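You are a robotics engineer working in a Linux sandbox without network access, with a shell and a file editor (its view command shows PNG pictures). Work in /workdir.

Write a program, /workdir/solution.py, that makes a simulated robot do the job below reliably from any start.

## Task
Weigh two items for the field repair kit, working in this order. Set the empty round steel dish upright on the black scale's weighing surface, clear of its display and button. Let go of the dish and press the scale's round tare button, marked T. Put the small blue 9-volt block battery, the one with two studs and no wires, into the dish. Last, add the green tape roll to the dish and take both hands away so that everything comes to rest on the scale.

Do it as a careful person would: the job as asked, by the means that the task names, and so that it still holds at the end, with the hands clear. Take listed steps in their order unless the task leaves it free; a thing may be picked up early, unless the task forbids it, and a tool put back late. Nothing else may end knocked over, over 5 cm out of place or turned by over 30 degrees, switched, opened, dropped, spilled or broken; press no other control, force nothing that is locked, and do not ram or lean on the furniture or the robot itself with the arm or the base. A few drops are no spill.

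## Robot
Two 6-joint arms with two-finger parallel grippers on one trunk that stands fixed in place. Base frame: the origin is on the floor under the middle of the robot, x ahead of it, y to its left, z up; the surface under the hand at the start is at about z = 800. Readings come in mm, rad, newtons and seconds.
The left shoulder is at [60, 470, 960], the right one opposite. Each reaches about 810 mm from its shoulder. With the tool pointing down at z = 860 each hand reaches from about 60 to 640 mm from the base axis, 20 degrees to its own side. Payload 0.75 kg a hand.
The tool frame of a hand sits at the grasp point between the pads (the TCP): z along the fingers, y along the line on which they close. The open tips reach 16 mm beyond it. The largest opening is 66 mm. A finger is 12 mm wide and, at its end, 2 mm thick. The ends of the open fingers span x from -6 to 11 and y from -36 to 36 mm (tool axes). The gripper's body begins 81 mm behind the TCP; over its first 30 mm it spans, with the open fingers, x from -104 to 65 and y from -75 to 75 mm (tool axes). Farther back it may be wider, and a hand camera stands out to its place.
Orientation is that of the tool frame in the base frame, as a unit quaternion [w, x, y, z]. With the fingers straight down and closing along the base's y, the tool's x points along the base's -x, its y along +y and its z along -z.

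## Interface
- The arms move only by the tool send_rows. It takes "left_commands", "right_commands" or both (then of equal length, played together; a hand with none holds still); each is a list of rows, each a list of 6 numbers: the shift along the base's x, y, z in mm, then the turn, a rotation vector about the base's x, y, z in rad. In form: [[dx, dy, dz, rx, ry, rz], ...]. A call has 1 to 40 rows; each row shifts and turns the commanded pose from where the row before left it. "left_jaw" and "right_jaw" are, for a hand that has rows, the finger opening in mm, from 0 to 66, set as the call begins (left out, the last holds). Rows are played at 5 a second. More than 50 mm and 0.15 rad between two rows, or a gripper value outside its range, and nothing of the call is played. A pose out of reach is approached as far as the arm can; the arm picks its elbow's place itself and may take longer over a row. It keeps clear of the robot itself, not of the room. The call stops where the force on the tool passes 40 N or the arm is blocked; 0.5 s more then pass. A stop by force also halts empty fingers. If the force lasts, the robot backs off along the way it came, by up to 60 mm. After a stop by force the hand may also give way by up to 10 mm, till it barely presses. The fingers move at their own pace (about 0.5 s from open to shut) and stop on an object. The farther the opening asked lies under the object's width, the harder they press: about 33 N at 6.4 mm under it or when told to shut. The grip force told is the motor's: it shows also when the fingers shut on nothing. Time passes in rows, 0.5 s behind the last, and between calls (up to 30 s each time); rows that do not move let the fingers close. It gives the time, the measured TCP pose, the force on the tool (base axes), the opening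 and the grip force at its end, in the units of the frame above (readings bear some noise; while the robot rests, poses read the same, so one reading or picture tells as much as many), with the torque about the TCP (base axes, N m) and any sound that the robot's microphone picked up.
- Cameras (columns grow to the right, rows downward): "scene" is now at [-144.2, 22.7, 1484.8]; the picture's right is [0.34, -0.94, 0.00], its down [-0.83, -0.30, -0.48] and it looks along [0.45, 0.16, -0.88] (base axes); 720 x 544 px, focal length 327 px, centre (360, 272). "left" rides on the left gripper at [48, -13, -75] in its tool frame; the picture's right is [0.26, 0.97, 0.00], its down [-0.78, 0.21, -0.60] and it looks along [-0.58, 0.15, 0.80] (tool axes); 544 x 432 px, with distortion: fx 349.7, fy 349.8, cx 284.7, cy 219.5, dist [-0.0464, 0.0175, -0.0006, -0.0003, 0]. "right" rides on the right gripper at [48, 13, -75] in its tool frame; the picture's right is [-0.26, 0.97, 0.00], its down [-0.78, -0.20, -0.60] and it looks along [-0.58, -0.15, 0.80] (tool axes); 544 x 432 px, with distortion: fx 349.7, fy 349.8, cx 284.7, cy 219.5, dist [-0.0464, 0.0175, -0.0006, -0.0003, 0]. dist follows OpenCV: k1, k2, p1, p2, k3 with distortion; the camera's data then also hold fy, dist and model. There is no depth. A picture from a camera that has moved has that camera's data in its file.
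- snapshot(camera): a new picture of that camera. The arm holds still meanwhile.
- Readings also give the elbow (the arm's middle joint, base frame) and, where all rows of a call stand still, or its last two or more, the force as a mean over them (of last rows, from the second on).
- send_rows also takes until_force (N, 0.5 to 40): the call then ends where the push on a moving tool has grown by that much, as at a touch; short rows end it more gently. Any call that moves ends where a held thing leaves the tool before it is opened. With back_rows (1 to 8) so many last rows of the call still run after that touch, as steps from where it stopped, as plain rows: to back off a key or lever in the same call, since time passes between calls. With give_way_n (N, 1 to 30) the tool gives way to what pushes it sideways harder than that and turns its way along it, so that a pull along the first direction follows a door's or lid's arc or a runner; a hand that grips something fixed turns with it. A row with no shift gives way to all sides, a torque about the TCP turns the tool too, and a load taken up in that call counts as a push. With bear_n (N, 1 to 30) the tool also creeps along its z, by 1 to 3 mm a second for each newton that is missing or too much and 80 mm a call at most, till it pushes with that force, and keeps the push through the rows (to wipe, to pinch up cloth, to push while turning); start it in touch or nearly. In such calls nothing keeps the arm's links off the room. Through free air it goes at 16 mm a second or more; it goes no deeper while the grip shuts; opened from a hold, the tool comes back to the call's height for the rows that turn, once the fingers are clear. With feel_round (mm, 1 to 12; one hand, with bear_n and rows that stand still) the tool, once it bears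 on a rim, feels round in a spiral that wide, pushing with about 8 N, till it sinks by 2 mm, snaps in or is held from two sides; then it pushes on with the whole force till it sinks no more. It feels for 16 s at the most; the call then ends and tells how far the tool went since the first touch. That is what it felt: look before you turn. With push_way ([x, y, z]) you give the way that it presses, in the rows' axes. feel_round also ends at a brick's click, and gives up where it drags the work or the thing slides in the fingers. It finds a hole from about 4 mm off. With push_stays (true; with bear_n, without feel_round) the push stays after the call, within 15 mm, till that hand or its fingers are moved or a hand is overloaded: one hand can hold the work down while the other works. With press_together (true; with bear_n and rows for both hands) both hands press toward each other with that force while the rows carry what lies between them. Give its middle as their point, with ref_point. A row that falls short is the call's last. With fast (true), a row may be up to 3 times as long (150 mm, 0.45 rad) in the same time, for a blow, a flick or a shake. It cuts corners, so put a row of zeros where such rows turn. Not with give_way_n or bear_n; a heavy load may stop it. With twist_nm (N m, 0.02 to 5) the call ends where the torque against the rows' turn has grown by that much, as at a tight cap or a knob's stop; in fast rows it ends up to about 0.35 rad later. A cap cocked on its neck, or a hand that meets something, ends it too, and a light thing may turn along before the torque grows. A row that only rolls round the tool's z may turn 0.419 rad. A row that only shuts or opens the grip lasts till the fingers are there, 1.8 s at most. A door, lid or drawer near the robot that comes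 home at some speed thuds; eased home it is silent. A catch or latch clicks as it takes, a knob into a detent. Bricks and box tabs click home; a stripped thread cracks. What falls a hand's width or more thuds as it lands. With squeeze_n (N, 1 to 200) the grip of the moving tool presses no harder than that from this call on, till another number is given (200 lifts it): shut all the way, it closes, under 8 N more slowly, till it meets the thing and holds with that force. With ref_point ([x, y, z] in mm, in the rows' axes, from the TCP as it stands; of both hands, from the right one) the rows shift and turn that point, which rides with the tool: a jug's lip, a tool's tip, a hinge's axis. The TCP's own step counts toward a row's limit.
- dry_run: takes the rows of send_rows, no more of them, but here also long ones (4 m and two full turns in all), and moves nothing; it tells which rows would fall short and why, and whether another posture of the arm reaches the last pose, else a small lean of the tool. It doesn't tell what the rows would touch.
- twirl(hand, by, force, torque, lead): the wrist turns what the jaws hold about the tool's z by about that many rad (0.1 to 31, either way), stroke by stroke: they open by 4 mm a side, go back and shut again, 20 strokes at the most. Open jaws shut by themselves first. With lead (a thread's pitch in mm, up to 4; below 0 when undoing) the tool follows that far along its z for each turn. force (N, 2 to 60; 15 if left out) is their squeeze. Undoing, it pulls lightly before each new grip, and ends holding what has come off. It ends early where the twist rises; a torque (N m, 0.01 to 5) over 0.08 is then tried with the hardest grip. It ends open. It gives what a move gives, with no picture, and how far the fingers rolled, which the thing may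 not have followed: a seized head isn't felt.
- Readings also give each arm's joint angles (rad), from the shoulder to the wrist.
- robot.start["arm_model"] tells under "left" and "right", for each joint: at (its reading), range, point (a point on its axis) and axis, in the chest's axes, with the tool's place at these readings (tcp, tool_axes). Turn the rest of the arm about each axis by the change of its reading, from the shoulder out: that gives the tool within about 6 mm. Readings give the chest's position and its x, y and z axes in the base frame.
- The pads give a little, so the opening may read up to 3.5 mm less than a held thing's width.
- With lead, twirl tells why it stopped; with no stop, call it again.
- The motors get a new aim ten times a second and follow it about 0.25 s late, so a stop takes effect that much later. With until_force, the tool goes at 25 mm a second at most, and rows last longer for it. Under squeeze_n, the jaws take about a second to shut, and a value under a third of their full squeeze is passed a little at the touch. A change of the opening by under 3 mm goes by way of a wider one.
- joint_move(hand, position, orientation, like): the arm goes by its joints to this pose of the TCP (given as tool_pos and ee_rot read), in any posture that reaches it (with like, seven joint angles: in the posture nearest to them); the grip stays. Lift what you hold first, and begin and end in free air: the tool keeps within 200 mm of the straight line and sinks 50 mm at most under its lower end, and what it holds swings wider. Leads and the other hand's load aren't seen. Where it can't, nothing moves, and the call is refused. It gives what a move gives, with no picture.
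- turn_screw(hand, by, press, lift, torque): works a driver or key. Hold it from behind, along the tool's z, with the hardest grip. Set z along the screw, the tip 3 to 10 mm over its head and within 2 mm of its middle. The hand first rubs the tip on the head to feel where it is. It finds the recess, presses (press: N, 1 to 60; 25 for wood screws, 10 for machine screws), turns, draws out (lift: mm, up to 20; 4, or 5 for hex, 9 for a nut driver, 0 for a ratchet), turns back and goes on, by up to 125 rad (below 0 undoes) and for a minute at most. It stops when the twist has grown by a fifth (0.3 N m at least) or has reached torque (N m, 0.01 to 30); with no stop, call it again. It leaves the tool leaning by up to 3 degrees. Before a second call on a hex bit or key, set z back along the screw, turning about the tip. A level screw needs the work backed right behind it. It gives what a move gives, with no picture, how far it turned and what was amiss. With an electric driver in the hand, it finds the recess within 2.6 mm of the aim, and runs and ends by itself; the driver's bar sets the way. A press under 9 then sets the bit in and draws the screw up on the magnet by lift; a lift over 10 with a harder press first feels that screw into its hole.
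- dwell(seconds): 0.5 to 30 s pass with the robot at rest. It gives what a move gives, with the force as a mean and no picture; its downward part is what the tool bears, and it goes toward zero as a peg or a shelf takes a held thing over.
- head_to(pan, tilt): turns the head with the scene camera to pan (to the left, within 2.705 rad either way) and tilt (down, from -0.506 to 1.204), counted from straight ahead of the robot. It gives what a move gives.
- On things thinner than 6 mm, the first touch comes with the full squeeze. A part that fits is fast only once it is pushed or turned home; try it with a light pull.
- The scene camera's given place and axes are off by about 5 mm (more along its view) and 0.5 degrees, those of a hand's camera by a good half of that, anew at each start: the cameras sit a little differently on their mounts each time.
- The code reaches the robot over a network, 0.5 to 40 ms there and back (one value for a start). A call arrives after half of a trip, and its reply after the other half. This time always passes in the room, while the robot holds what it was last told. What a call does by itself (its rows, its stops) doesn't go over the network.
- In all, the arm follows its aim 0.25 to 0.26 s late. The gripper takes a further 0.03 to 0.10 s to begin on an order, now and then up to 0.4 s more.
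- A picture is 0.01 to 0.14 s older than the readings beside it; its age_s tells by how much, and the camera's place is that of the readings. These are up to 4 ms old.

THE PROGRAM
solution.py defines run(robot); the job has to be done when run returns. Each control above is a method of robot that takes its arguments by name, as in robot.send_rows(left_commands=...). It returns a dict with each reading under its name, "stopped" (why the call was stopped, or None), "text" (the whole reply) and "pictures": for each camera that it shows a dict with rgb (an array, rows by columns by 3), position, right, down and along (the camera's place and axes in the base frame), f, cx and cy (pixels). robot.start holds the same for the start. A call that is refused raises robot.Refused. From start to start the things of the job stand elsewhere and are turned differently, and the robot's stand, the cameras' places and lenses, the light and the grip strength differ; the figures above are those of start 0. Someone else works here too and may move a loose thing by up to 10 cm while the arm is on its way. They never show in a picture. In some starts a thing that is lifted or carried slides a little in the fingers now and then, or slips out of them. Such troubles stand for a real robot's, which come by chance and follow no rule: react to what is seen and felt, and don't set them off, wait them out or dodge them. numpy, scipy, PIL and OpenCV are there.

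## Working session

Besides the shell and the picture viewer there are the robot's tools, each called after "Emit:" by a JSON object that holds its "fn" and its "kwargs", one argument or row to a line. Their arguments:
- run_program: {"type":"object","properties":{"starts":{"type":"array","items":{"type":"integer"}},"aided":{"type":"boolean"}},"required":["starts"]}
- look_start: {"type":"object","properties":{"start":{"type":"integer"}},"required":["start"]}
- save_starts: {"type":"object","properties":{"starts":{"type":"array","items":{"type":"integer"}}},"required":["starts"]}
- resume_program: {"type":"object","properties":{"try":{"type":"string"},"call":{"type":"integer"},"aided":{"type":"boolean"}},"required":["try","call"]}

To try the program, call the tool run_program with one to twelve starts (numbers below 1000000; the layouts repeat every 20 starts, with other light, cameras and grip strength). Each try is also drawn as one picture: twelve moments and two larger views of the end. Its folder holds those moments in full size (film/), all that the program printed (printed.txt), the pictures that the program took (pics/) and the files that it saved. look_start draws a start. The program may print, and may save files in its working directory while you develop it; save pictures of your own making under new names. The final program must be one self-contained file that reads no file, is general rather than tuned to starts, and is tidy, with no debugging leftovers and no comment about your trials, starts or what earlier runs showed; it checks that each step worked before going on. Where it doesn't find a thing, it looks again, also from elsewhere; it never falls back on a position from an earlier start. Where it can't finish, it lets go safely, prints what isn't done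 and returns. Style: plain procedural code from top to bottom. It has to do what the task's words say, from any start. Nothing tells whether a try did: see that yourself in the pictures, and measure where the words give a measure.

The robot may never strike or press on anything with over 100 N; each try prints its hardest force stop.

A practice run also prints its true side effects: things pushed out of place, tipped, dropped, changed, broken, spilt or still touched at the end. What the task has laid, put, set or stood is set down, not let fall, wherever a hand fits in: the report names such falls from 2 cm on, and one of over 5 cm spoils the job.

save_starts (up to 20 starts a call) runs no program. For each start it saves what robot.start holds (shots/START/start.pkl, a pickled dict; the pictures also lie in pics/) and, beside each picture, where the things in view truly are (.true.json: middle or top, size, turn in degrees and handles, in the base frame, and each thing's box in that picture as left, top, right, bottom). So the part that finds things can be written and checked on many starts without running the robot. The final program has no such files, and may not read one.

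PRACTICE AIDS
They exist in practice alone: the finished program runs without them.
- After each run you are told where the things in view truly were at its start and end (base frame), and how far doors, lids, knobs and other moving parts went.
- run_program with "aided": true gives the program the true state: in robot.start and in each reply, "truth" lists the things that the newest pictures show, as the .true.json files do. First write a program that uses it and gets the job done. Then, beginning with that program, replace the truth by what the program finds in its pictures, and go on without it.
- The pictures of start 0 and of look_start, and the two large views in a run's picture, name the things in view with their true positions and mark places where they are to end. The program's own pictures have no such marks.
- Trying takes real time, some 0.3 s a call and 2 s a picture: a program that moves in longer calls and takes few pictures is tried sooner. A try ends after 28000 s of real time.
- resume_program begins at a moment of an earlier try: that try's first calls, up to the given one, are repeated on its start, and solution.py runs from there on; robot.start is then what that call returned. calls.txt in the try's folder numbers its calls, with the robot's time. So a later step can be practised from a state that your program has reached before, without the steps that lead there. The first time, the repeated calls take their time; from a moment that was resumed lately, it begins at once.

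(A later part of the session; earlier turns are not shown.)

```bash
cd /workdir; cat dev/p3_scene.py; cat dev/p4_motion.py
```

```text
# ---------------------------------------------------------------- finding things from the head

def on_plane(view, pixels, height):
    rays = np.c_[(pixels - view.centre) / view.focal, np.ones(len(pixels))] @ view.pose[1].T
    return view.pose[0] + rays * ((height - view.pose[0][2]) / rays[:, 2:])


def in_range(points):
    distances = [np.linalg.norm((points - shoulder)[..., :2], axis=-1) for shoulder in SHOULDER.values()]
    return (np.minimum(*distances) < 760) & (points[..., 0] > 150)


def support(things, kind, points):
    """The height of what a thing of this kind would rest on at these points."""
    heights = np.full(points.shape[:-1], BENCH)
    if kind != "scale" and "scale" in things:
        scale = things["scale"]
        over = (np.abs(apply(inverse(scale.pose), points))[..., :2] < scale.half[:2]).all(-1)
        heights[over] = scale.pose[0][2] + scale.half[2]
    if kind in ("battery", "tape") and "dish" in things:
        dish = things["dish"]
        over = np.linalg.norm((points - dish.pose[0])[..., :2], axis=-1) < DISH_FOOT
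        heights[over] = dish.pose[0][2] - dish.half[2] + DISH_SHEET
    return heights


def postures(things, kind, place):
    """The ways in which a thing can rest at this place."""
    a, b, c = HALF[kind]
    yaws = [turn(yaw * UP) for yaw in np.arange(0, np.pi, np.pi / 12)]
    foot = np.r_[place[:2], support(things, kind, place[None])]
    if kind == "battery":
        return [new_thing(kind, (foot + half[2] * UP, yaw), half)
                for half in ((a, b, c), (c, a, b), (c, b, a)) for yaw in yaws]
    flat = [new_thing(kind, (foot + c * UP, np.eye(3)))]
    if kind == "tape":
        return flat + [new_thing(kind, (foot + a * UP, yaw @ turn([np.pi / 2, 0, 0]))) for yaw in yaws]
    return flat


def ring_places(view, things):
    """The few places where the picture looks most like the dish."""
    places = grid(1200, 5)
    places = places[in_range(places)]
    places[:, 2] = support(things, "dish", places) + HALF["dish"][2]
    middle = places.mean(0)
    scores = match(view, slopes(view, 1.2), trace(view, new_thing("dish", (middle, np.eye(3)))), places - middle)
    peaks = []
    for _ in range(5):
        peaks.append(places[scores.argmax()])
        scores[np.linalg.norm(places - peaks[-1], axis=1) < 25] = -1
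    return peaks


def patch_places(view, things, kind):
    """The places of patches that could be the scale's display, the battery or the tape."""
    if kind == "scale":
        grey = view.signals[GREY]
        ground = cv2.morphologyEx(grey, cv2.MORPH_OPEN, np.ones((17, 17), np.uint8))
        mask = (grey > 2 * ground + 10) & (ground < 0.4 * np.percentile(grey, 80))
        core, sizes = mask, (500, 2500)
    else:
        hue = view.signals[BLUE_HUE if kind == "battery" else GREEN_HUE] / view.light
        mask = cv2.morphologyEx((hue > 0.48).astype(np.uint8), cv2.MORPH_CLOSE, np.ones((5, 5), np.uint8))
        core, sizes = hue > 0.66, (100, 3200) if kind == "battery" else (200, 5000)
    count, labels, stats, middles = cv2.connectedComponentsWithStats(mask.astype(np.uint8))
    cored = np.bincount(labels[core], minlength=count) > 2
    places = on_plane(view, middles, support(things, kind, on_plane(view, middles, BENCH + 30))[:, None] + 18)
    depths = apply(inverse(view.pose), places)[:, 2]
    areas = stats[:, cv2.CC_STAT_AREA] * (depths / view.focal[0]) ** 2
    return places[cored & in_range(places) & (depths > 0) & (areas > sizes[0]) & (areas < sizes[1])]


def search(view, things, kind):
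    """The best match for a thing in a picture of the scene camera, or None."""
    least, reach = {"scale": (0.55, 9), "dish": (0.66, 9), "battery": (0.3, 18), "tape": (0.3, 21)}[kind]
    anchor = things.get(kind, things.get("dish"))
    best, best_merit = None, -1.0
    for place in ring_places(view, things) if kind == "dish" else patch_places(view, things, kind):
        if kind == "scale":
            turns = [turn(yaw * UP) for yaw in np.arange(0, 2 * np.pi, np.pi / 36)]
            guesses = [new_thing(kind, (place - axes @ DISPLAY, axes)) for axes in turns]
        else:
            guesses = postures(things, kind, place)
        seen = sight(view, guesses, grid(reach, 2.25), (20, 20, 1e-3, 1e-5, 1e-5, 0.1), 1.2, (2, 2, 2))
        merit = seen.score
        if kind in ("battery", "tape") and anchor:
            merit -= np.linalg.norm(seen.pose[0] - anchor.pose[0]) / 1500
        if kind == "battery" and has_wires(view, seen):
            merit -= 0.4
        if seen.score > least and merit > best_merit:
            best, best_merit = seen, merit
    return best


def is_bare(view, points):
    """Whether the picture shows plain, pale bench at these points."""
    pixels = project(view, points)
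    grey = sample(view.signals[GREY], pixels)
    colour = max(sample(view.signals[hue] / view.light, pixels).max() for hue in (GREEN_HUE, BLUE_HUE, RED_HUE))
    return (sample(view.free, pixels).min() > 0.5 and colour < 0.5
            and grey.min() > 0.4 * max(grey.max(), np.percentile(view.signals[GREY], 85)))


# ---------------------------------------------------------------- moving the arms

class Trouble(Exception):
    """A step did not go as it should."""


def wrist_offset(hand, pose):
    return pose[0] - WRIST * pose[1][..., 2] - SHOULDER[hand]


def attitude(hand, pose):
    """How a tool pose leans from straight down, and how far it is rolled from the arm's heading."""
    along = pose[1][..., 2]
    lean = unit(np.cross(along, UP)) * np.arccos(np.clip(-along[..., 2:], -1, 1))
    yaw = azimuth((turn(-lean) @ pose[1] @ DOWN)[..., 0])
    return lean, wrap(yaw - azimuth(wrist_offset(hand, pose)))


def tool_at(hand, place, lean=np.zeros(3), roll=0.0):
    leaning = turn(lean)
    heading = azimuth(place + WRIST * leaning[:, 2] - SHOULDER[hand])
    return place, leaning @ yawed(heading + roll) @ DOWN


def read_pose(job, hand):
    w, x, y, z = job.reading[hand + "_ee_rot"]
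    return np.array(job.reading[hand + "_tool_pos"], float), Rotation.from_quat([x, y, z, w]).as_matrix()


def arm_plane(hand, pose):
    return yawed(azimuth(wrist_offset(hand, pose)))


def corrected(job, hand, pose, way=1):
    """The true pose for a pose of the motors; with way -1, the other way round."""
    arm = job.arms[hand]
    return pose[0] + way * arm.shift, turn(way * arm_plane(hand, pose) @ arm.twist) @ pose[1]


def tool_pose(job, hand):
    return corrected(job, hand, read_pose(job, hand))


def jaw_width(job, hand):
    return job.reading[hand + "_gripper_width"]


def send(job, hand, rows, **options):
    """Play rows on one hand. Anything that stops them, but an awaited touch, is trouble."""
    for first in range(0, len(rows), 40):
        job.reading = job.robot.send_rows(**{hand + "_commands": rows[first:first + 40]}, **options)
        if job.reading["stopped"] and "until_force" not in options:
            raise Trouble(job.reading["stopped"])


def set_jaw(job, hand, opening, **options):
    send(job, hand, [[0.0] * 6] * 4, **{hand + "_jaw": float(opening)}, **options)


def rows_to(job, hand, goal, pace):
    """The rows from the tool's pose to a goal, with the wrist rolling the way that it can."""
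    start, goal = read_pose(job, hand), corrected(job, hand, goal, -1)
    (lean, roll), (last_lean, last_roll) = attitude(hand, start), attitude(hand, goal)
    sweep = abs(last_roll - roll) + np.linalg.norm(turn_of(goal[1] @ start[1].T)) / 2
    count = int(max(np.linalg.norm(goal[0] - start[0]) / pace, sweep / min(pace / 130, 0.12))) + 1
    poses = [tool_at(hand, start[0] + share * (goal[0] - start[0]),
                     lean + share * (last_lean - lean), roll + share * (last_roll - roll))
             for share in np.linspace(0, 1, count + 1)]
    return [np.r_[new[0] - old[0], turn_of(new[1] @ old[1].T)].tolist() for old, new in zip(poses, poses[1:])]


def miss(job, hand, goal):
    tool = tool_pose(job, hand)
    return max(np.linalg.norm(goal[0] - tool[0]), 60 * np.linalg.norm(turn_of(goal[1] @ tool[1].T)))


def move(job, hand, goal, slack=6.0, pace=None):
    """Go straight to a pose, then make up for the joints' friction till within `slack` of it."""
    pace = pace or (16 if job.arms[hand].held else 36)
    for _ in range(5):
        before = miss(job, hand, goal)
        if before < slack:
            return
        send(job, hand, rows_to(job, hand, goal, pace))
        if miss(job, hand, goal) > max(0.8 * before, 30):
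            raise Trouble(f"the {hand} arm is held up")


def touch_down(job, hand, depth, force):
    """Go down slowly by `depth` at most, till something pushes back with this force."""
    count = int(depth / 2.5) + 1
    send(job, hand, [[0.0, 0.0, -depth / count, 0.0, 0.0, 0.0]] * count, until_force=force)


def rise(job, hand, height):
    tool = tool_pose(job, hand)
    if tool[0][2] < height:
        move(job, hand, within_reach(job, hand, raised(tool, height - tool[0][2])), slack=8)


def within_reach(job, hand, pose, pivot=None):
    """The pose, leaned about the pivot (or the TCP) no more than it takes for the arm to reach it."""
    pivot = pose[0] if pivot is None else pivot
    for _ in range(40):
        offset = wrist_offset(hand, corrected(job, hand, pose, -1))
        if np.linalg.norm(offset) < REACH + 8:
            break
        lean = turn(0.02 * unit(np.cross(offset, UP)))
        pose = pivot + lean @ (pose[0] - pivot), lean @ pose[1]
    return pose


def park(job, hand, spot=PARKING[0]):
    """Take an empty hand up and out to its own side, clear of the work and of the head's view."""
    rise(job, hand, TRAVEL)
    move(job, hand, tool_at(hand, spot * [1, np.sign(SHOULDER[hand][1]), 1]), slack=30)


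def travel(job, hand, goal):
    """Take an empty hand to a pose by way of a height that is clear of all things."""
    park(job, HANDS[hand == "left"])
    if np.linalg.norm((goal[0] - tool_pose(job, hand)[0])[:2]) > 5:
        rise(job, hand, TRAVEL)
        if goal[0][2] < TRAVEL:
            move(job, hand, within_reach(job, hand, raised(goal, TRAVEL - goal[0][2])), slack=15)
    move(job, hand, goal, slack=10)
```

```bash
cd /workdir; cat dev/p5_plan.py; cat dev/p6_look.py
```

```text
# ---------------------------------------------------------------- planning

def gaps(thing, points):
    """How far points are from a thing; for the dish, from its wall."""
    x, y, z = np.moveaxis(apply(inverse(thing.pose), points), -1, 0)
    half = thing.half
    if thing.kind == "dish":
        sideways = np.abs(np.hypot(x, y) - np.interp(z, DISH_WALL[1], DISH_WALL[0])) - 2
    elif thing.kind == "tape":
        sideways = np.hypot(x, y) - half[0]
    else:
        sideways = np.maximum(np.abs(x) - half[0], np.abs(y) - half[1])
    return np.maximum(sideways, np.abs(z) - half[2])


def room(points, obstacles):
    """The least gap between a set of points (or each of several sets) and the obstacles."""
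    return np.min([gaps(thing, points).min(-1) for thing in obstacles] + [np.full(points.shape[:-2], 99.0)], 0)


def crowding(poses, points, obstacles):
    """A cost for each of these poses of a body, by how near it comes to the obstacles."""
    gap = room(points @ np.swapaxes(poses[1], 1, 2) + poses[0][:, None], obstacles)
    return np.where(gap < 1, np.inf, (np.maximum(16 - gap, 0) / 5) ** 2)


def gripper(hand, opening):
    """Points on the fingers, their rail, the camera and the gripper's body, in the tool frame."""
    def plate(xs, ys, z):
        return np.array(list(product(np.linspace(*xs), np.linspace(*ys), [z])))

    camera = 13 if hand == "right" else -13
    return np.vstack([finger(side, opening, np.arange(0, 71, 7)).reshape(-1, 3) for side in (-1, 1)]
                     + [plate((-25, 25, 3), (-75, 75, 9), -70), plate((-104, 65, 9), (-75, 75, 8), -81),
                        plate((36, 62, 3), (camera - 14, camera + 14, 3), -64)])


def strain(job, hand, tools):
    """A cost for each of these tool poses, by how far the arm stretches and the wrist rolls above it."""
    offset = wrist_offset(hand, corrected(job, hand, raised(tools, 40), -1))
    reach, roll = np.linalg.norm(offset, axis=1), attitude(hand, tools)[1]
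    possible = (reach < REACH) & (np.linalg.norm(offset[:, :2], axis=1) > 150) & (np.abs(roll) < 2.6)
    return np.where(possible, (np.maximum(reach - 540, 0) / 40) ** 2 + 0.3 * roll ** 2, np.inf)


def grips(thing):
    """The ways to hold a thing: the tool's pose in the thing's frame, the width held and the opening."""
    half = thing.half
    if thing.kind == "dish":
        holds = [([0, -DISH_PINCH, half[2] - 23], turn([DISH_FLARE, 0, 0]), 7.0, 40.0)]
    elif thing.kind == "tape":
        width = half[0] - TAPE_HOLE
        holds = [([0, width / 2 - half[0], 3.5 - half[2]], np.eye(3), width, 36.0)]
    else:
        tips = [0, 0, max(half[2] - 26, 3.5 - half[2])]
        holds = [(tips, yawed(yaw), width, width + 32)
                 for yaw, width in ((0, 2 * half[1]), (np.pi / 2, 2 * half[0])) if width < 30]
    ways = []
    for (tips, axes, width, opening), side, tilt in product(holds, (0, np.pi), np.radians(range(-30, 31, 6))):
        axes = axes @ yawed(side) @ turn([0, tilt, 0]) @ DOWN
        place = tips - axes @ [2.7, 0, TIP] + 4.8 * abs(tilt) * UP
        ways.append(SimpleNamespace(pose=(place, axes), width=width, opening=opening,
                                    cost=(tilt / 0.25) ** 2 + width / 30))
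    return sorted(ways, key=lambda way: way.cost)


def spots_at(places, axes=np.eye(3), count=24):
    """Poses for a thing at these places, turned about its own z in equal steps, each with a cost."""
    turns = axes @ yawed(np.arange(count) * 2 * np.pi / count)
    return SimpleNamespace(poses=(np.repeat(places, count, 0), np.tile(turns, (len(places), 1, 1))),
                           costs=np.zeros(len(places) * count))


def others(job, kind):
    return [thing for name, thing in job.things.items() if name != kind]


def in_dish(job, thing):
    return thing.kind in SEATS and np.linalg.norm((thing.pose[0] - job.things["dish"].pose[0])[:2]) < DISH_FOOT


def final_spots(job, kind):
    """Where a thing may end: the dish amid the pan, the others round the middle of the dish's floor."""
    thing, dish = job.things[kind], job.things["dish"]
    if kind == "dish":
        return spots_at([apply(job.things["scale"].pose, PAN) + thing.half[2] * UP])
    height = DISH_SHEET - dish.half[2] + thing.half[2]
    spots = spots_at(dish.pose[0] + np.vstack([circle(radius, height)[::6] for radius in SEATS[kind]]))
    inside = [other for other in others(job, kind) if in_dish(job, other)]
    spots.costs += crowding(spots.poses, np.vstack(faces(thing))[::2], inside)
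    return spots


def relay_spots(job, kind):
    """The free places on the bench that both hands reach most easily."""
    feet = grid(600, 20, [BENCH])
    feet = feet[in_range(feet)]
    stretch = np.max([np.linalg.norm(feet - shoulder, axis=1) for shoulder in SHOULDER.values()], axis=0)
    thing = job.things[kind]
    patch = np.vstack([circle(share * (thing.half[0] + 25), 0) for share in (0.1, 0.4, 0.7, 1)])
    free = (foot for foot in feet[np.argsort(stretch)]
            if room(foot + patch + 15 * UP, others(job, kind)) > 12 and is_bare(job.scene, foot + patch))
    return spots_at(np.reshape(list(islice(free, 2)), (-1, 3)) + thing.half[2] * UP)


def cheapest(job, hand, kind, grip, opening, spots, limit=np.inf):
    """The cost and the pose of the spot that suits the hand best, with a thing in this grip."""
    tools = chain(spots.poses, grip)
    costs = spots.costs + strain(job, hand, tools)
    fair = costs < limit
    if not fair.any():
        return np.inf, None
    foot = spots.poses[0][0, 2] - job.things[kind].half[2]
    obstacles = [thing for thing in others(job, kind) if thing.pose[0][2] + thing.half[2] > foot + 8]
    costs[fair] += crowding((tools[0][fair], tools[1][fair]), gripper(hand, opening), obstacles)
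    best = np.where(fair, costs, np.inf).argmin()
    return costs[best], (spots.poses[0][best], spots.poses[1][best])


def plan(job, hands, kind, spots):
    """The hand, the grip and the tool's pose that suit best to take a thing to one of the spots."""
    thing, best = job.things[kind], SimpleNamespace(cost=np.inf)
    sources = spots_at([thing.pose[0]], thing.pose[1], 2 if kind == "battery" else 24)
    for grip, hand in product(grips(thing), hands):
        limit = best.cost - grip.cost
        taking, source = cheapest(job, hand, kind, grip.pose, grip.opening, sources, limit)
        if taking < limit:
            leaving, _ = cheapest(job, hand, kind, grip.pose, grip.width + LET_GO, spots, limit - taking)
            if taking + leaving < limit:
                best = SimpleNamespace(cost=grip.cost + taking + leaving, hand=hand, grip=grip,
                                       tool=chain(source, grip.pose))
    return best


# ---------------------------------------------------------------- measuring from the hands

def find_mount(arm, view, opening):
    """Tell from the open fingertips where a camera sits; `view` is given in its tool's frame."""
    origin, shifts = (np.zeros(3), np.eye(3)), grid(8, 1, range(-8, 9, 2))
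    start = shifts[match(view, slopes(view, 2.5), trace_fingers(view, origin, opening), shifts).argmax()]
    tips = fit(view, lambda pose: trace_fingers(view, pose, opening), origin,
               (4, 4, 4, 1e-5, 1e-5, 1e-5), start, (6, 4, 3, 2))
    if tips.quality > max(arm.mount_quality, 0.75):
        arm.mount, arm.mount_quality = (view.pose[0] - tips.pose[0], view.pose[1]), tips.quality


def hidden(view, bodies, margin=8):
    """The view without the parts that these convex bodies cover."""
    free = view.free.copy()
    for points in bodies:
        free[silhouette(view, points, margin) > 0] = 0
    return SimpleNamespace(**{**vars(view), "free": free})


def hand_view(job, hand):
    """A new picture from a hand's camera, without the fingers."""
    arm, opening, tool = job.arms[hand], jaw_width(job, hand), tool_pose(job, hand)
    view = make_view(job.robot.snapshot(camera=hand)["pictures"][hand])
    view.pose = chain(inverse(read_pose(job, hand)), view.pose)
    arm.mount = arm.mount or view.pose
    if arm.mount_quality < 0.9 and opening > OPEN - 3:
        find_mount(arm, view, opening)
    view.pose = chain(tool, arm.mount)
    return hidden(view, [apply(tool, finger(side, opening).reshape(-1, 3)) for side in (-1, 1)])


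def clear_view(job, view, kind):
    """The view without the things that stand in front of this one."""
    top = job.things[kind].pose[0][2] + job.things[kind].half[2]
    return hidden(view, [body(thing) for thing in others(job, kind) if thing.pose[0][2] + thing.half[2] > top + 3])


def require(seen, kind):
    if seen.shown < 0.15 or seen.quality < LEAST_QUALITY[kind]:
        raise Trouble(f"the {kind} is not where it was")


def look(job, hand, kind, reach):
    """Measure a resting thing. Its height and level, which are known, correct the arm's readings.

    The scale, and the dish on it, are landmarks: their place corrects the readings as well."""
    arm, thing = job.arms[hand], job.things[kind]
    view = hand_view(job, hand)
    guesses = postures(job.things, kind, thing.pose[0]) if kind in SEATS and reach > 15 else [thing]
    spread = np.array((SPREAD if reach > 25 else CLOSE_SPREAD)[kind])
    shifts = grid(reach, 2.5 if reach > 15 else 1.25, spread[2] * np.array([-1, 0, 1]))
    seen = sight(clear_view(job, view, kind), guesses, shifts, spread)
    require(seen, kind)
    rest, tool = seen.guess.pose, tool_pose(job, hand)
    twist = turn_of(rest[1] @ seen.pose[1].T) if kind == "scale" else np.cross(seen.pose[1][:, 2], rest[1][:, 2])
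    place = tool[0] + turn(twist) @ (seen.pose[0] - tool[0])
    shift = rest[0] - place
    if kind != "scale" and not (kind == "dish" and on_pan(job, thing, 25)):
        shift[:2] = 0
    arm.shift, arm.twist, arm.checked = arm.shift + shift, arm.twist + arm_plane(hand, tool).T @ twist, True
    job.things[kind] = moved(seen, (place + shift, turn(twist) @ seen.pose[1]))
    view.pose = chain(tool_pose(job, hand), arm.mount)
    if arm.held:
        job.things[arm.held] = moved(job.things[arm.held], chain(tool_pose(job, hand), inverse(arm.grip)))
    return view


def on_pan(job, dish, tolerance):
    return np.linalg.norm((dish.pose[0] - apply(job.things["scale"].pose, PAN))[:2]) < tolerance


def measure(job, view, kind, reach):
    """Measure a further thing in a view that has been corrected."""
    thing = job.things[kind]
    spread = (20, 20, 1.5, 0.005, 0.005, 0.1 if kind == "battery" else 1e-5)
    seen = sight(clear_view(job, view, kind), postures(job.things, kind, thing.pose[0]), grid(reach, 2), spread)
    require(seen, kind)
    place = np.r_[seen.pose[0][:2], seen.guess.pose[0][2]]
    job.things[kind] = moved(seen, (place, yawed(turn_of(seen.pose[1] @ seen.guess.pose[1].T)[2]) @ seen.guess.pose[1]))


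def look_in_hand(job, hand):
    """See that a thing is still held, and how it sits in the fingers."""
    arm, tool = job.arms[hand], tool_pose(job, hand)
    thing = moved(job.things[arm.held], chain(tool, inverse(arm.grip)))
    seen = sight(hand_view(job, hand), [thing], grid(5, 1.25, (-4, 0, 4)), (4, 4, 4, 0.05, 0.05, 0.05),
                 windows=(10, 8, 6, 4, 3, 2))
    job.things[arm.held] = thing


def lookout(job, hand, kind, axes=None):
    """A tool pose from which a thing shows whole and clear of the fingers."""
    middle = job.things[kind].pose[0]
    axes = tool_at(hand, middle)[1] if axes is None else axes
    return within_reach(job, hand, (middle - axes @ LOOKOUT[kind], axes), middle)


def inspect(job, hand, kinds):
    """Look at the scale from above with an empty hand, and measure these things on it."""
    travel(job, hand, lookout(job, hand, "scale"))
    set_jaw(job, hand, OPEN)
    view = look(job, hand, "scale", 40)
    for kind in kinds:
        measure(job, view, kind, 20)
    return view


def survey(job, kinds):
    """Park the hands and find things with the scene camera, from other angles if need be."""
    missing = list(kinds)
    for spot, (pan, tilt) in product(PARKING, HEAD_AIMS):
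        for hand in HANDS:
            park(job, hand, spot)
            if job.arms[hand].mount_quality < 0.9:
                hand_view(job, hand)
        job.reading = job.robot.head_to(pan=pan, tilt=tilt)
        job.scene = make_view(job.robot.snapshot(camera="scene")["pictures"]["scene"])
        for kind in list(missing):
            seen = search(job.scene, job.things, kind)
            if seen:
                job.things[kind] = moved(seen, seen.pose)
                missing.remove(kind)
        if not missing:
            return
    raise Trouble(f"the {missing[0]} is nowhere to be seen")
```

```bash
cd /workdir; cat dev/p7_job.py; cat dev/debug.py; cat dev/lib.py; cat dev/short.sh; cat dev/sub.py; cat dev/t_plan.py
```

```text
# ---------------------------------------------------------------- the steps

def pick(job, hand, kind, spots):
    """Take hold of a thing in a way that suits one of the spots, and lift it."""
    arm = job.arms[hand]
    if not arm.checked:
        inspect(job, hand, [])
    travel(job, hand, lookout(job, hand, kind, plan(job, [hand], kind, spots).tool[1]))
    set_jaw(job, hand, OPEN)
    look(job, hand, kind, 30)
    way = plan(job, [hand], kind, spots)
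    if way.cost == np.inf:
        raise Trouble(f"there is no way to grasp the {kind}")
    thing = job.things[kind]
    hover = thing.pose[0][2] + thing.half[2] + TIP + 14 - way.tool[0][2]
    move(job, hand, within_reach(job, hand, raised(way.tool, hover + 35)), slack=10)
    set_jaw(job, hand, way.grip.opening)
    move(job, hand, raised(way.tool, hover), slack=4)
    look(job, hand, kind, 10)
    grasp = chain((job.things[kind].pose[0], job.things[kind].pose[1] @ thing.pose[1].T),
                  (way.tool[0] - thing.pose[0], way.tool[1]))
    move(job, hand, raised(grasp, hover - 5), slack=2.5, pace=10)
    move(job, hand, raised(grasp, 6), slack=4, pace=10)
    move(job, hand, grasp, slack=2, pace=10)
    set_jaw(job, hand, 0)
    if abs(jaw_width(job, hand) - way.grip.width + PAD) > 4:
        raise Trouble(f"the fingers missed the {kind}")
    arm.held, arm.width = kind, way.grip.width
    arm.grip = chain(inverse(job.things[kind].pose), tool_pose(job, hand))
    move(job, hand, raised(grasp, 25), pace=8)
    look_in_hand(job, hand)


def carry(job, hand, goal):
    """Bring a held thing to above a pose of the tool, no higher than the things on the way ask for."""
    arm, start = job.arms[hand], tool_pose(job, hand)
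    thing = job.things[arm.held]
    under = start[0][2] - body(moved(thing, chain(start, inverse(arm.grip))))[:, 2].min()
    path = np.linspace(start[0], goal[0], 30)
    reach = {"dish": 165, "battery": 45, "tape": 65}[arm.held]
    tops = [other.pose[0][2] + other.half[2] for other in others(job, arm.held)
            if gaps(other, np.c_[path[:, :2], np.full(30, other.pose[0][2])]).min() < reach or
            np.linalg.norm((path - other.pose[0])[:, :2], axis=1).min() < other.half[0]]
    height = max(tops + [BENCH]) + under + 22
    rise(job, hand, height)
    move(job, hand, raised(goal, height - goal[0][2]), slack=5)


def put(job, hand, find_spots):
    """Set a held thing down on the best of the spots, and let go of it."""
    arm = job.arms[hand]
    kind = arm.held

    def aim():
        spots = find_spots(job, kind)
        cost, pose = cheapest(job, hand, kind, arm.grip, arm.width + LET_GO, spots)
        if cost == np.inf:
            raise Trouble(f"there is no room for the {kind}")
        return pose

    pose = aim()
    goal, start = chain(pose, arm.grip), tool_pose(job, hand)
    distance = np.linalg.norm((goal[0] - start[0])[:2])
    if distance > 230:
        carry(job, hand, (goal[0] + (start[0] - goal[0]) * 170 / distance, goal[1]))
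    carry(job, hand, goal)
    look_in_hand(job, hand)
    if find_spots is final_spots and kind != "dish":
        look(job, hand, "dish", 20)
    goal = chain(pose, arm.grip)
    move(job, hand, raised(goal, tool_pose(job, hand)[0][2] - goal[0][2]), slack=2.5)
    move(job, hand, raised(goal, 10), slack=3.5, pace=8)
    send(job, hand, [[0.0] * 6] * 8, bear_n=3, push_way=[0, 0, -1])
    look_in_hand(job, hand)
    set_jaw(job, hand, arm.width + LET_GO)
    arm.held = None
    rise(job, hand, TRAVEL)


def bring(job, kind):
    """Take a thing to its place, by way of the bench if the hand that reaches it cannot go so far."""
    way = plan(job, HANDS, kind, final_spots(job, kind))
    if way.cost > 6.6 and kind != "dish":
        first = plan(job, HANDS, kind, relay_spots(job, kind))
        pick(job, first.hand, kind, relay_spots(job, kind))
        put(job, first.hand, relay_spots)
        way = plan(job, HANDS, kind, final_spots(job, kind))
    pick(job, way.hand, kind, final_spots(job, kind))
    put(job, way.hand, final_spots)
    return way.hand


def tare(job):
    hand = "right"
    view = inspect(job, hand, ["dish"])
    print("glyphs", glyph_count(view, job.things["scale"]))
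    button = apply(job.things["scale"].pose, BUTTON)
    axes = tool_at(hand, button)[1]
    touch = button - axes @ [2.7, 0, TIP], axes
    move(job, hand, raised(touch, 70), slack=8)
    move(job, hand, raised(touch, 45), slack=4)
    look(job, hand, "scale", 10)
    set_jaw(job, hand, 0)
    move(job, hand, raised(touch, 10), slack=2, pace=8)
    hand_view(job, hand)
    touch_down(job, hand, 25, 8)
    hand_view(job, hand)
    move(job, hand, raised(touch, 60))
    view = inspect(job, hand, ["dish"])
    print("glyphs", glyph_count(view, job.things["scale"]))


def weigh(job):
    survey(job, [kind for kind in HALF if kind not in job.done])
    if "dish" not in job.done:
        bring(job, "dish")
        job.done |= {"dish", "scale"}
    if "tare" not in job.done:
        tare(job)
        job.done.add("tare")
    for kind in SEATS:
        if kind not in job.done:
            hand = bring(job, kind)
            job.done.add(kind)
            inspect(job, hand, [name for name in ("dish", "battery", "tape") if name in job.done])
    park(job, hand)


def recover(job):
    for hand in HANDS:
        job.arms[hand].held = None
        set_jaw(job, hand, np.clip(jaw_width(job, hand), 30, OPEN))


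def run(robot):
    arms = {hand: SimpleNamespace(shift=np.zeros(3), twist=np.zeros(3), checked=False, mount=None,
                                  mount_quality=0.0, held=None, grip=None, width=0.0) for hand in HANDS}
    job = SimpleNamespace(robot=robot, reading=robot.start, arms=arms, things={}, scene=None, done=set())
    for attempt in range(4):
        try:
            weigh(job)
            return
        except Trouble as trouble:
            print("Trouble:", trouble)
            recover(job)


# ================= development hooks
import pickle, traceback, time as _time
np.set_printoptions(suppress=True, precision=1, linewidth=200)
_D = SimpleNamespace(n=0, log=[], rgb=None, truth=None, calls=0, job=None, last=None)
_NAMES = {'scale': 'parts scale', 'dish': 'parts dish', 'battery': 'block battery', 'tape': 'insulating tape'}
import builtins as _b
_F = open('debug.txt', 'w') if __name__ != 'solution' else None
def _p(*a): _b.print(*a, file=_F, flush=True)
def print(*a): _b.print(*a); _p('PRINT', *a)
class _Robot:
    def __init__(s, r): s.r = r; s.start = r.start; s.Refused = r.Refused
    def __getattr__(s, name):
        f = getattr(s.r, name)
        def g(**kw):
            out = f(**kw); _D.calls += 1
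            if 'truth' in out: _D.truth = {t['name']: t for t in out['truth']}
            if name == 'snapshot': _D.rgb = out['pictures'][kw['camera']]['rgb']; _D.cam = kw['camera']; _D.piccall = _D.calls
            elif name == 'send_rows':
                h = 'left' if 'left_commands' in kw else 'right'; rows = np.array(kw[h + '_commands'])
                ex = {k: v for k, v in kw.items() if 'commands' not in k}
                prev = _D.last or s.start
                _p(f"  #{_D.calls} t{out['time_s']:.1f} {h[0]} n{len(rows)} d{rows[:, :3].sum(0)} got{np.subtract(out[h + '_tool_pos'], prev[h + '_tool_pos'])} p{out[h + '_tool_pos']} F{out[h + '_force']} w{out[h + '_gripper_width']} g{out[h + '_grip_force']} {ex or ''} {out['stopped'] or ''} {out['text'][:300] if 'bear_n' in kw else ''}", [l for l in out['text'].split('\n') if 'sound' in l.lower() or 'heard' in l.lower()] or '')
            if name != 'snapshot': _D.last = out
            _D.log.append((_D.calls, name, kw, {k: v for k, v in out.items() if k != 'pictures'}))
            return out
        return g
_sight = sight
def sight(view, guesses, shifts, spread, *a, **k):
    seen = _sight(view, guesses, shifts, spread, *a, **k)
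    if view.free.shape[1] < 700:
        _D.n += 1; tr = ''
        t = (_D.truth or {}).get(_NAMES[seen.kind])
        if t: tr = f" true {t['centre']} tilt {t['tilt']} err{seen.pose[0] - t['centre']}"
        _p(f"SEE {_D.n} #{_D.piccall} {_D.cam} {seen.kind} p{seen.pose[0]} d{seen.pose[0] - seen.guess.pose[0]} r{np.degrees(turn_of(seen.pose[1] @ seen.guess.pose[1].T))} half{seen.half} s{seen.score:.2f} q{seen.quality:.2f} v{seen.shown:.2f}{tr}")
        im = _D.rgb.copy(); im[..., 2] = np.where(view.free > 0, im[..., 2], im[..., 2] // 2 + 50)
        for th, col in ((seen.guess, (255, 255, 0)), (seen, (255, 0, 0))):
            for u in project(view, trace(view, th).points):
                if abs(u).max() < 2000: cv2.circle(im, tuple(np.round(u).astype(int).tolist()), 1, col, -1)
        cv2.imwrite(f'see{_D.n:03d}_{seen.kind}.jpg', im[..., ::-1])
        _D.log.append((_D.piccall, 'sight', dict(cam=_D.cam, pose=view.pose, free=np.packbits(view.free), guesses=[vars(g) for g in guesses], shifts=shifts, spread=spread, a=a, k=k, n=_D.n), dict(pose=seen.pose, half=seen.half, truth=t)))
    return seen
def _announce(name):
    f = globals()[name]
    def g(job, *a, **k):
        _D.job = job
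        _p(f'{name.upper()}', *[x if isinstance(x, (str, list, int, float)) else '.' for x in a])
        out = f(job, *a, **k)
        if name == 'look':
            arm = job.arms[a[0]]; _p('   arm shift', arm.shift, 'twist', np.degrees(arm.twist), 'mount', arm.mount[0], '%.2f' % arm.mount_quality)
        if name == 'survey': _p('   ', {k: (t.pose[0].round(), t.half) for k, t in job.things.items()})
        return out
    globals()[name] = g
for _n in ('survey', 'pick', 'put', 'carry', 'tare', 'inspect', 'look', 'look_in_hand', 'bring', 'park', 'recover'):
    if _n in globals(): _announce(_n)
_run = run
def run(robot):
    t0 = _time.process_time()
    if 'truth' in robot.start: _D.truth = {t['name']: t for t in robot.start['truth']}
    try: _run(_Robot(robot))
    except Exception: print(traceback.format_exc())
    pickle.dump(_D.log, open('log.pkl', 'wb'))
    print(f'END calls {_D.calls} cpu {_time.process_time() - t0:.0f}')
import glob,pickle,json,sys
exec(''.join(open(f).read() for f in sorted(glob.glob('/workdir/dev/p[0-9]_*.py'))))
np.set_printoptions(suppress=True,precision=1,linewidth=200)
NAMES={'scale':'parts scale','dish':'parts dish','battery':'block battery','tape':'insulating tape'}
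def true_things(T):
    if isinstance(T,list): T={t['name']:t for t in T}
    out={}
    for k,n in NAMES.items():
        if n not in T:
            if k=='scale' and 'parts scale pan' in T: out[k]=new_thing(k,(np.array(T['parts scale pan']['top'])-PAN,np.eye(3)))
            continue
        t=T[n]; p=np.array(t['centre'],float); p[2]=t['foot_top_z'][0]+HALF[k][2]
        out[k]=new_thing(k,(p,turn(UP*np.radians(t['yaw']+(90 if k=='scale' else 0)))))
    return out
def rot(q): return Rotation.from_quat([q[1],q[2],q[3],q[0]]).as_matrix()
def load(f):
    out=[]
    for k,a,r in pickle.load(open(f,'rb')):
        if k=='start': T={t['name']:t for t in r['truth']}
        if k!='snap': last=r
        else: out.append((a,{**last,**r}))
    return true_things(T),out
def draw(im,view,thing,col=(255,0,0),s=1):
    for u in project(view,trace(view,thing).points):
        if abs(u).max()<2000: cv2.circle(im,tuple(np.round((u+.5)*s-.5).astype(int).tolist()),1,col,-1)
def sheet(ims,cols,out='/tmp/a.png',sc=1):
    ims=[cv2.resize(i,None,fx=sc,fy=sc,interpolation=cv2.INTER_AREA) for i in ims]
    while len(ims)%cols: ims.append(ims[0]*0)
    cv2.imwrite(out,np.vstack([np.hstack(ims[i:i+cols]) for i in range(0,len(ims),cols)])[...,::-1])
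def sights(run,kinds=None,numbers=None):
    log=pickle.load(open(f'{run}/log.pkl','rb'))
    files=sorted((f for f in glob.glob(f'{run}/pics/*.png') if '/000_' not in f),key=lambda f:int(f.split('/')[-1].split('_')[0]))
    pic=dict(zip([c for c,n,a,r in log if n=='snapshot'],files))
    for c,name,a,r in log:
        if name!='sight' or (kinds and a['guesses'][0]['kind'] not in kinds) or (numbers and a['n'] not in numbers): continue
        rgb=cv2.imread(pic[c])[...,::-1].copy(); v=make_view({**json.load(open(pic[c][:-3]+'json')),'rgb':rgb})
        v.pose=a['pose']; v.free=np.unpackbits(a['free'])[:v.free.size].reshape(v.free.shape)
        G=[SimpleNamespace(**g) for g in a['guesses']]
        yield SimpleNamespace(n=a['n'],rgb=rgb,view=v,guesses=G,args=a,seen=new_thing(G[0].kind,r['pose'],r['half']),truth=r['truth'],run=run)
def crop(S,th,size=400,img=None,gamma=.7):
    u=project(S.view,body(th)); m=u.mean(0); h=min(max(np.ptp(u,axis=0).max()*.7,40),270); c=size/2
    s=c/h; M=np.array([[s,0,c-s*m[0]],[0,s,c-s*m[1]]]); o=cv2.warpAffine(S.rgb if img is None else img,M,(size,size),flags=cv2.INTER_CUBIC)
    o=(255*(o/255.)**gamma).astype(np.uint8)
    for q in project(S.view,trace(S.view,th).points): cv2.circle(o,tuple(np.round((q-m)*s+c).astype(int).tolist()),1,(255,0,0),-1)
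    cv2.putText(o,f"{S.run.split('/')[-1][:3]}:{S.n}",(3,14),0,.5,(255,255,0))
    return o
#!/bin/sh
# short.sh run [from-pattern]
grep -v '^  #\|^PARK\|^LOOK\|^CARRY\|^INSPECT\|^PICK\|^BRING' $1/debug.txt | sed 's/ half\[13.1  8.6 22.5\]//; s/ half\[110.  85.   9.\]//; s/ half\[75. 75. 21.\]//; s/ half\[30.9 30.9  9.5\]//; s/ p\[[^]]*\]//; s/ mount.*//; s/array//g; s/  */ /g; s/\[ /[/g' | tr '\n' '~' | sed 's/~ arm shift/ ->/g' | tr '~' '\n' | cut -c1-190
def sub(p,a,b):
    import glob
    p=glob.glob('/workdir/dev/'+p+'*')[0]; s=open(p).read(); assert s.count(a)==1,(s.count(a),a); open(p,'w').write(s.replace(a,b))
exec(open('/workdir/dev/lib.py').read())
import time
def is_bare(v,p): return p[:,0].min()>215 and p[:,0].max()<560
def desc(p):
    if not np.isfinite(p.cost): return 'NONE'
    l,r=attitude(p.hand,p.tool)
    return f'{p.hand[0]} c{p.cost:.1f} t{np.degrees(np.linalg.norm(l)):.0f} r{np.degrees(r):.0f}'
for i in (range(20) if len(sys.argv)<2 else map(int,sys.argv[1:])):
    st=pickle.load(open(f'shots/{i}/start.pkl','rb')); T=true_things(json.load(open(f'shots/{i}/pics/000_scene.true.json'))['things'])
    job=SimpleNamespace(things=T,scene=None,arms={h:SimpleNamespace(shift=np.zeros(3),twist=np.zeros(3)) for h in HANDS})
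    o=f'{i:2d} {T["scale"].pose[0][:2]}'; t0=time.time()
    for k in ('dish','battery','tape'):
        sp=final_spots(job,k); p=plan(job,HANDS,k,sp); o+=f' | {k[:2]} {desc(p)}'
        if p.cost>5:
            rs=relay_spots(job,k); p=plan(job,HANDS,k,rs); o+=f' -> {desc(p)}'
            c,pose=cheapest(job,p.hand,k,p.grip.pose,p.grip.width+LET_GO,rs); T[k]=moved(T[k],pose)
            p=plan(job,HANDS,k,sp); o+=f' {pose[0][:2]} {desc(p)}'
        if np.isfinite(p.cost):
            c,pose=cheapest(job,p.hand,k,p.grip.pose,p.grip.width+LET_GO,sp); T[k]=moved(T[k],pose)
            tool=chain(pose,p.grip.pose); o+=f' r{np.degrees(attitude(p.hand,tool)[1]):.0f} g{room(apply(tool,gripper(p.hand,p.grip.width+LET_GO)),[t for t in others(job,k) if t is not T["scale"]]):.0f}'
    print(o,'%.1fs'%(time.time()-t0),flush=True)
```

```bash
cd /workdir; dev/short.sh runs/006_start1; ls runs/006_start1 | head -20
```

```text
SURVEY ['scale', 'dish', 'battery', 'tape']
 {'scale': (([391., -160., 809.]), ([110., 85., 9.])), 'dish': (([325., 50., 821.]), ([74.2, 74.2, 21. ])), 'battery': (([359., 202., 822.]), ([13.1, 8.6, 22.5])), 'tape': (([394., 347., 809
SEE 1 #9 right scale d[-3.3 0.7 -5.7] r[-2.4 -0.9 -3.5] s0.58 q1.00 v0.84 true [380.0, -150.0, 809.0] tilt 0 err[7.9 -9.7 -6.2] -> [11.5 -14.1 3.5] twist [2.4 -1. 3.5]
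SEE 2 #12 right dish d[-7.2 -6.3 1.5] r[0.2 1.2 -0. ] half[74.2 74.2 21. ] s0.85 q1.00 v0.79 true [311.0, 55.0, 821.0] tilt 0 err[7.2 -11.1 1.5] -> [11.5 -14.1 1.3] twist [1.2 -1.4 3.5]
SEE 3 #16 right dish d[-0.6 -1.8 -0.4] r[-0.1 0. 0. ] half[74.2 74.2 21. ] s0.64 q1.00 v0.29 true [311.0, 55.0, 821.0] tilt 0 err[10.1 -13.4 -0.4] -> [11.5 -14.1 1.7] twist [1.2 -1.5 3.5]
SEE 4 #27 right dish d[-1.6 1.4 -0.7] r[0.1 0. 0.4] half[74.2 74.2 21. ] s0.35 q0.94 v0.13 true [311.0, 50.0, 829.0] tilt 12 err[8. -8.7 12.1]
PUT right .
SEE 5 #32 right dish d[-2.7 1.4 -0.3] r[-0. -0.7 0.3] half[74.2 74.2 21. ] s0.42 q0.94 v0.12 true [401.0, -150.0, 848.0] tilt 13 err[5.2 -8.8 15.3]
SEE 6 #37 right dish d[0.7 -0.2 -0.4] r[1.1 -0. 0.3] half[74.2 74.2 21. ] s0.44 q1.00 v0.14 true [401.0, -150.0, 842.0] tilt 4 err[10.1 -11.9 3.4]
TARE
SEE 7 #44 right scale d[5.5 -2.1 -1.3] r[-0.6 -0.7 0.1] s0.77 q1.00 v0.64 true [380.0, -150.0, 809.0] tilt 0 err[16.8 -12.5 -1.8] -> [8.7 -14.4 3.2] twist [2.1 -1.4 3.4]
SEE 8 #44 right dish d[0.4 -2.2 6. ] r[0.2 -0. 0. ] half[74.2 74.2 21. ] s0.94 q0.99 v1.00 true [401.0, -151.0, 839.0] tilt 0 err[9.8 -12.8 5.5]
PRINT glyphs 4
SEE 9 #49 right scale d[-1.7 0.6 1.4] r[-0.3 0.3 1.3] s0.65 q0.95 v0.40 true [380.0, -150.0, 809.0] tilt 0 err[9.6 -9.8 0.9] -> [8.9 -13.6 1. ] twist [2.1 -1.8 2.1]
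SEE 10 #61 right scale d[2.5 0.1 -1.7] r[-0.2 -0.3 -1.4] s0.73 q1.00 v0.61 true [380.0, -150.0, 809.0] tilt 0 err[13.8 -10.4 -2.2] -> [8.9 -15.9 2.8] twist [2.4 -1.8 3.5]
SEE 11 #61 right dish d[0.4 0. 6.3] r[0.4 -0.1 -0. ] half[74.2 74.2 21. ] s0.94 q0.99 v1.00 true [401.0, -151.0, 839.0] tilt 0 err[10.2 -12.8 5.8]
PRINT glyphs 2
SEE 12 #65 left scale d[-9.5 4.9 -2. ] r[0.8 -1.2 -0.8] s0.71 q1.00 v0.54 true [380.0, -150.0, 809.0] tilt 0 err[1.7 -5.5 -2.5] -> [12.1 -2.7 1.3] twist [-1.4 -0.2 0.8]
SEE 13 #68 left battery d[-1. -2.6 3.9] r[0. -0.4 -2.3] s0.76 q0.95 v1.00 true [348.0, 205.0, 824.0] tilt 0 err[10.1 -5.6 2.4] -> [12.1 -2.7 -2.4] twist [-1.7 0.1 0.8]
SEE 14 #73 left battery d[2.9 -1.2 -6.2] r[-0. 0. -1.4] s0.71 q0.91 v1.00 true [348.0, 205.0, 824.0] tilt 0 err[12.2 -6.9 -7.7] -> [12.1 -2.7 3.8] twist [-1.7 0.1 0.8]
SEE 15 #84 left battery d[-0.9 0.5 0.8] r[-0.7 0.5 1.1] s0.26 q0.53 v0.35 true [348.0, 204.0, 852.0] tilt 1 err[11.8 -6.1 -0.8]
PUT left .
SEE 16 #87 left battery d[-2.7 3. -3.1] r[-0.4 -0.1 0.3] s0.24 q0.28 v0.32 true [310.0, 65.0, 847.0] tilt 2 err[7.9 -3. -3.4]
SEE 17 #93 left battery d[-1.6 3.5 -3.1] r[-0.5 0.1 0.2] s0.24 q0.29 v0.35 true [309.0, 67.0, 828.0] tilt 1 err[9.3 -2.7 -4. ]
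SEE 18 #100 right battery d[-0.8 1.2 -0.3] r[-0.1 -0.4 7.9] s0.46 q0.57 v1.00 true [313.0, 71.0, 824.0] tilt 0 err[6.1 -9. -1.8] -> [8.9 -15.9 3.5] twist [2.9 -1.7 3.5]
SEE 19 #105 right battery d[1.5 -3.5 -0.3] r[-0.2 -0.3 2. ] s0.36 q0.50 v1.00 true [313.0, 71.0, 824.0] tilt 0 err[6.8 -12.4 -1.8] -> [8.9 -15.9 3.8] twist [3.1 -1.7 3.5]
SEE 20 #119 right battery d[-1.4 -1.1 0.9] r[2.8 -0.3 -1.5] s0.38 q0.60 v0.63 true [313.0, 74.0, 849.0] tilt 2 err[4.9 -15.6 -1.2]
PUT right .
SEE 21 #125 right battery d[0.6 1.4 -1.9] r[0.1 2. -0.1] s0.51 q0.67 v0.65 true [437.0, -131.0, 905.0] tilt 4 err[6.5 -13.1 -2.4]
SEE 22 #126 right dish d[-2.8 4.9 4.6] r[0.2 0.2 0. ] half[74.2 74.2 21. ] s0.56 q0.97 v0.23 true [401.0, -151.0, 839.0] tilt 0 err[7.5 -7.9 4.1] -> [11.5 -20.5 -0.8] twist [2.9 -1.7 3.5]
SEE 23 #133 right battery d[-0.9 1.6 -0. ] r[-0.4 -0.6 0.1] s0.50 q0.62 v0.62 true [434.0, -126.0, 857.0] tilt 5 err[8.5 -16.3 -6.7]
SEE 24 #140 right scale d[1.5 -3.5 -3.5] r[-0. 0.1 0. ] s0.73 q1.00 v0.63 true [380.0, -150.0, 809.0] tilt 0 err[12.7 -13.9 -4. ] -> [9.5 -17.2 2.6] twist [2.9 -1.8 3.5]
SEE 25 #140 right dish d[-0.3 -0. 6.2] r[0.4 0. -0. ] half[74.2 74.2 21. ] s0.93 q0.99 v1.00 true [401.0, -151.0, 839.0] tilt 0 err[10. -12.8 5.7]
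SEE 26 #140 right battery d[14.4 14.4 0.6] r[0. -0. -2.2] s0.56 q0.66 v1.00 true [434.0, -128.0, 856.0] tilt 0 err[22.9 0.1 -13.4]
SEE 27 #144 left tape d[-3.9 -8.4 3.6] r[-0.3 -0.1 0. ] s0.60 q0.97 v1.00 true [377.0, 345.0, 809.0] tilt 0 err[13.5 -6.3 4.1] -> [12.1 -2.7 0.5] twist [-1.4 0.4 0.8]
SEE 28 #149 left tape d[-0.2 1. -0.3] r[-0.2 0.4 -0. ] s0.58 q0.98 v0.65 true [377.0, 345.0, 809.0] tilt 0 err[13. -4.7 0.2] -> [12.1 -2.7 0.9] twist [-1.1 0.1 0.8]
SEE 29 #156 left tape d[-0.9 1.3 -0.1] r[-0.4 -0.7 -0.2] s0.27 q0.53 v0.48 true [378.0, 346.0, 836.0] tilt 0 err[12.8 -4.6 0.1]
PUT left .
SEE 30 #160 left tape d[-0.1 -0. -0.1] r[-0.5 -0.5 -0.2] s0.42 q0.75 v0.48 true [469.0, 6.0, 827.0] tilt 1 err[11.6 -6. -0.3]
SEE 31 #164 left tape d[-0. 0. 0.] r[0.1 0.1 -0.2] s0.45 q0.75 v0.48 true [467.0, 6.0, 816.0] tilt 1 err[11.4 -6.3 -0.7]
SEE 32 #171 right tape d[-7.7 -0.3 1. ] r[1.4 0.5 -0. ] s0.59 q0.97 v1.00 true [463.0, 9.0, 809.0] tilt 0 err[7.7 -9.6 1.5] -> [9.5 -17.2 2.1] twist [1.6 -1. 3.5]
SEE 33 #176 right tape d[-1.4 -2.3 -2.4] r[0. 0.6 0. ] s0.56 q0.90 v0.80 true [463.0, 9.0, 809.0] tilt 0 err[7.3 -14.6 -1.9] -> [9.5 -17.2 4.3] twist [1.1 -1.4 3.5]
SEE 34 #184 right tape d[-2. -1.2 -0. ] r[0.3 0.5 -0.4] s0.15 q0.36 v0.40 true [464.0, 8.0, 838.0] tilt 1 err[7.9 -14.1 -0.5]
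PUT right .
SEE 35 #188 right tape d[-1.9 1.1 0. ] r[0.6 0. -0. ] s0.14 q0.46 v0.40 true [408.0, -168.0, 898.0] tilt 2 err[11.5 -14.3 1.8]
SEE 36 #189 right dish d[4.6 1.7 -3. ] r[0.7 -0. 0. ] half[74.2 74.2 21. ] s0.47 q0.96 v0.17 true [401.0, -151.0, 839.0] tilt 0 err[14.6 -11.1 -3.5] -> [4.9 -18. 7.3] twist [0.6 -0.9 3.5]
SEE 37 #200 right tape d[-3.1 1. 4.7] r[-3.6 -4.6 -1.1] s0.34 q0.85 v0.36 true [416.0, -164.0, 844.0] tilt 6 err[5.5 -14.9 6.7]
SEE 38 #206 right scale d[-2.3 -9.8 0.1] r[-0.2 -0.1 0.1] s0.74 q0.99 v0.60 true [380.0, -150.0, 809.0] tilt 0 err[8.9 -20.2 -0.4] -> [7.4 -8.8 7.1] twist [0.8 -1. 3.4]
SEE 39 #206 right dish d[-0.1 1.3 8. ] r[-0.2 -0.3 -0. ] half[74.2 74.2 21. ] s0.91 q1.00 v0.94 true [401.0, -151.0, 839.0] tilt 0 err[9.9 -11.5 7.5]
SEE 40 #206 right battery d[-0.8 5.2 0.6] r[0. -0. -6.2] s0.57 q0.71 v1.00 true [435.0, -126.0, 856.0] tilt 0 err[21.1 3.3 -13.4]
SEE 41 #206 right tape d[11.9 5.4 4.1] r[0. -0.2 -0. ] s0.79 q0.74 v0.89 true [416.0, -165.0, 841.0] tilt 0 err[17.4 -8.5 -7.9]
PRINT END calls 207 cpu 22
calls.txt
debug.txt
film
film.png
log.pkl
pics
printed.txt
see001_scale.jpg
see002_dish.jpg
see003_dish.jpg
see004_dish.jpg
see005_dish.jpg
see006_dish.jpg
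see007_scale.jpg
see008_dish.jpg
see009_scale.jpg
see010_scale.jpg
see011_dish.jpg
see012_scale.jpg
see013_battery.jpg
```

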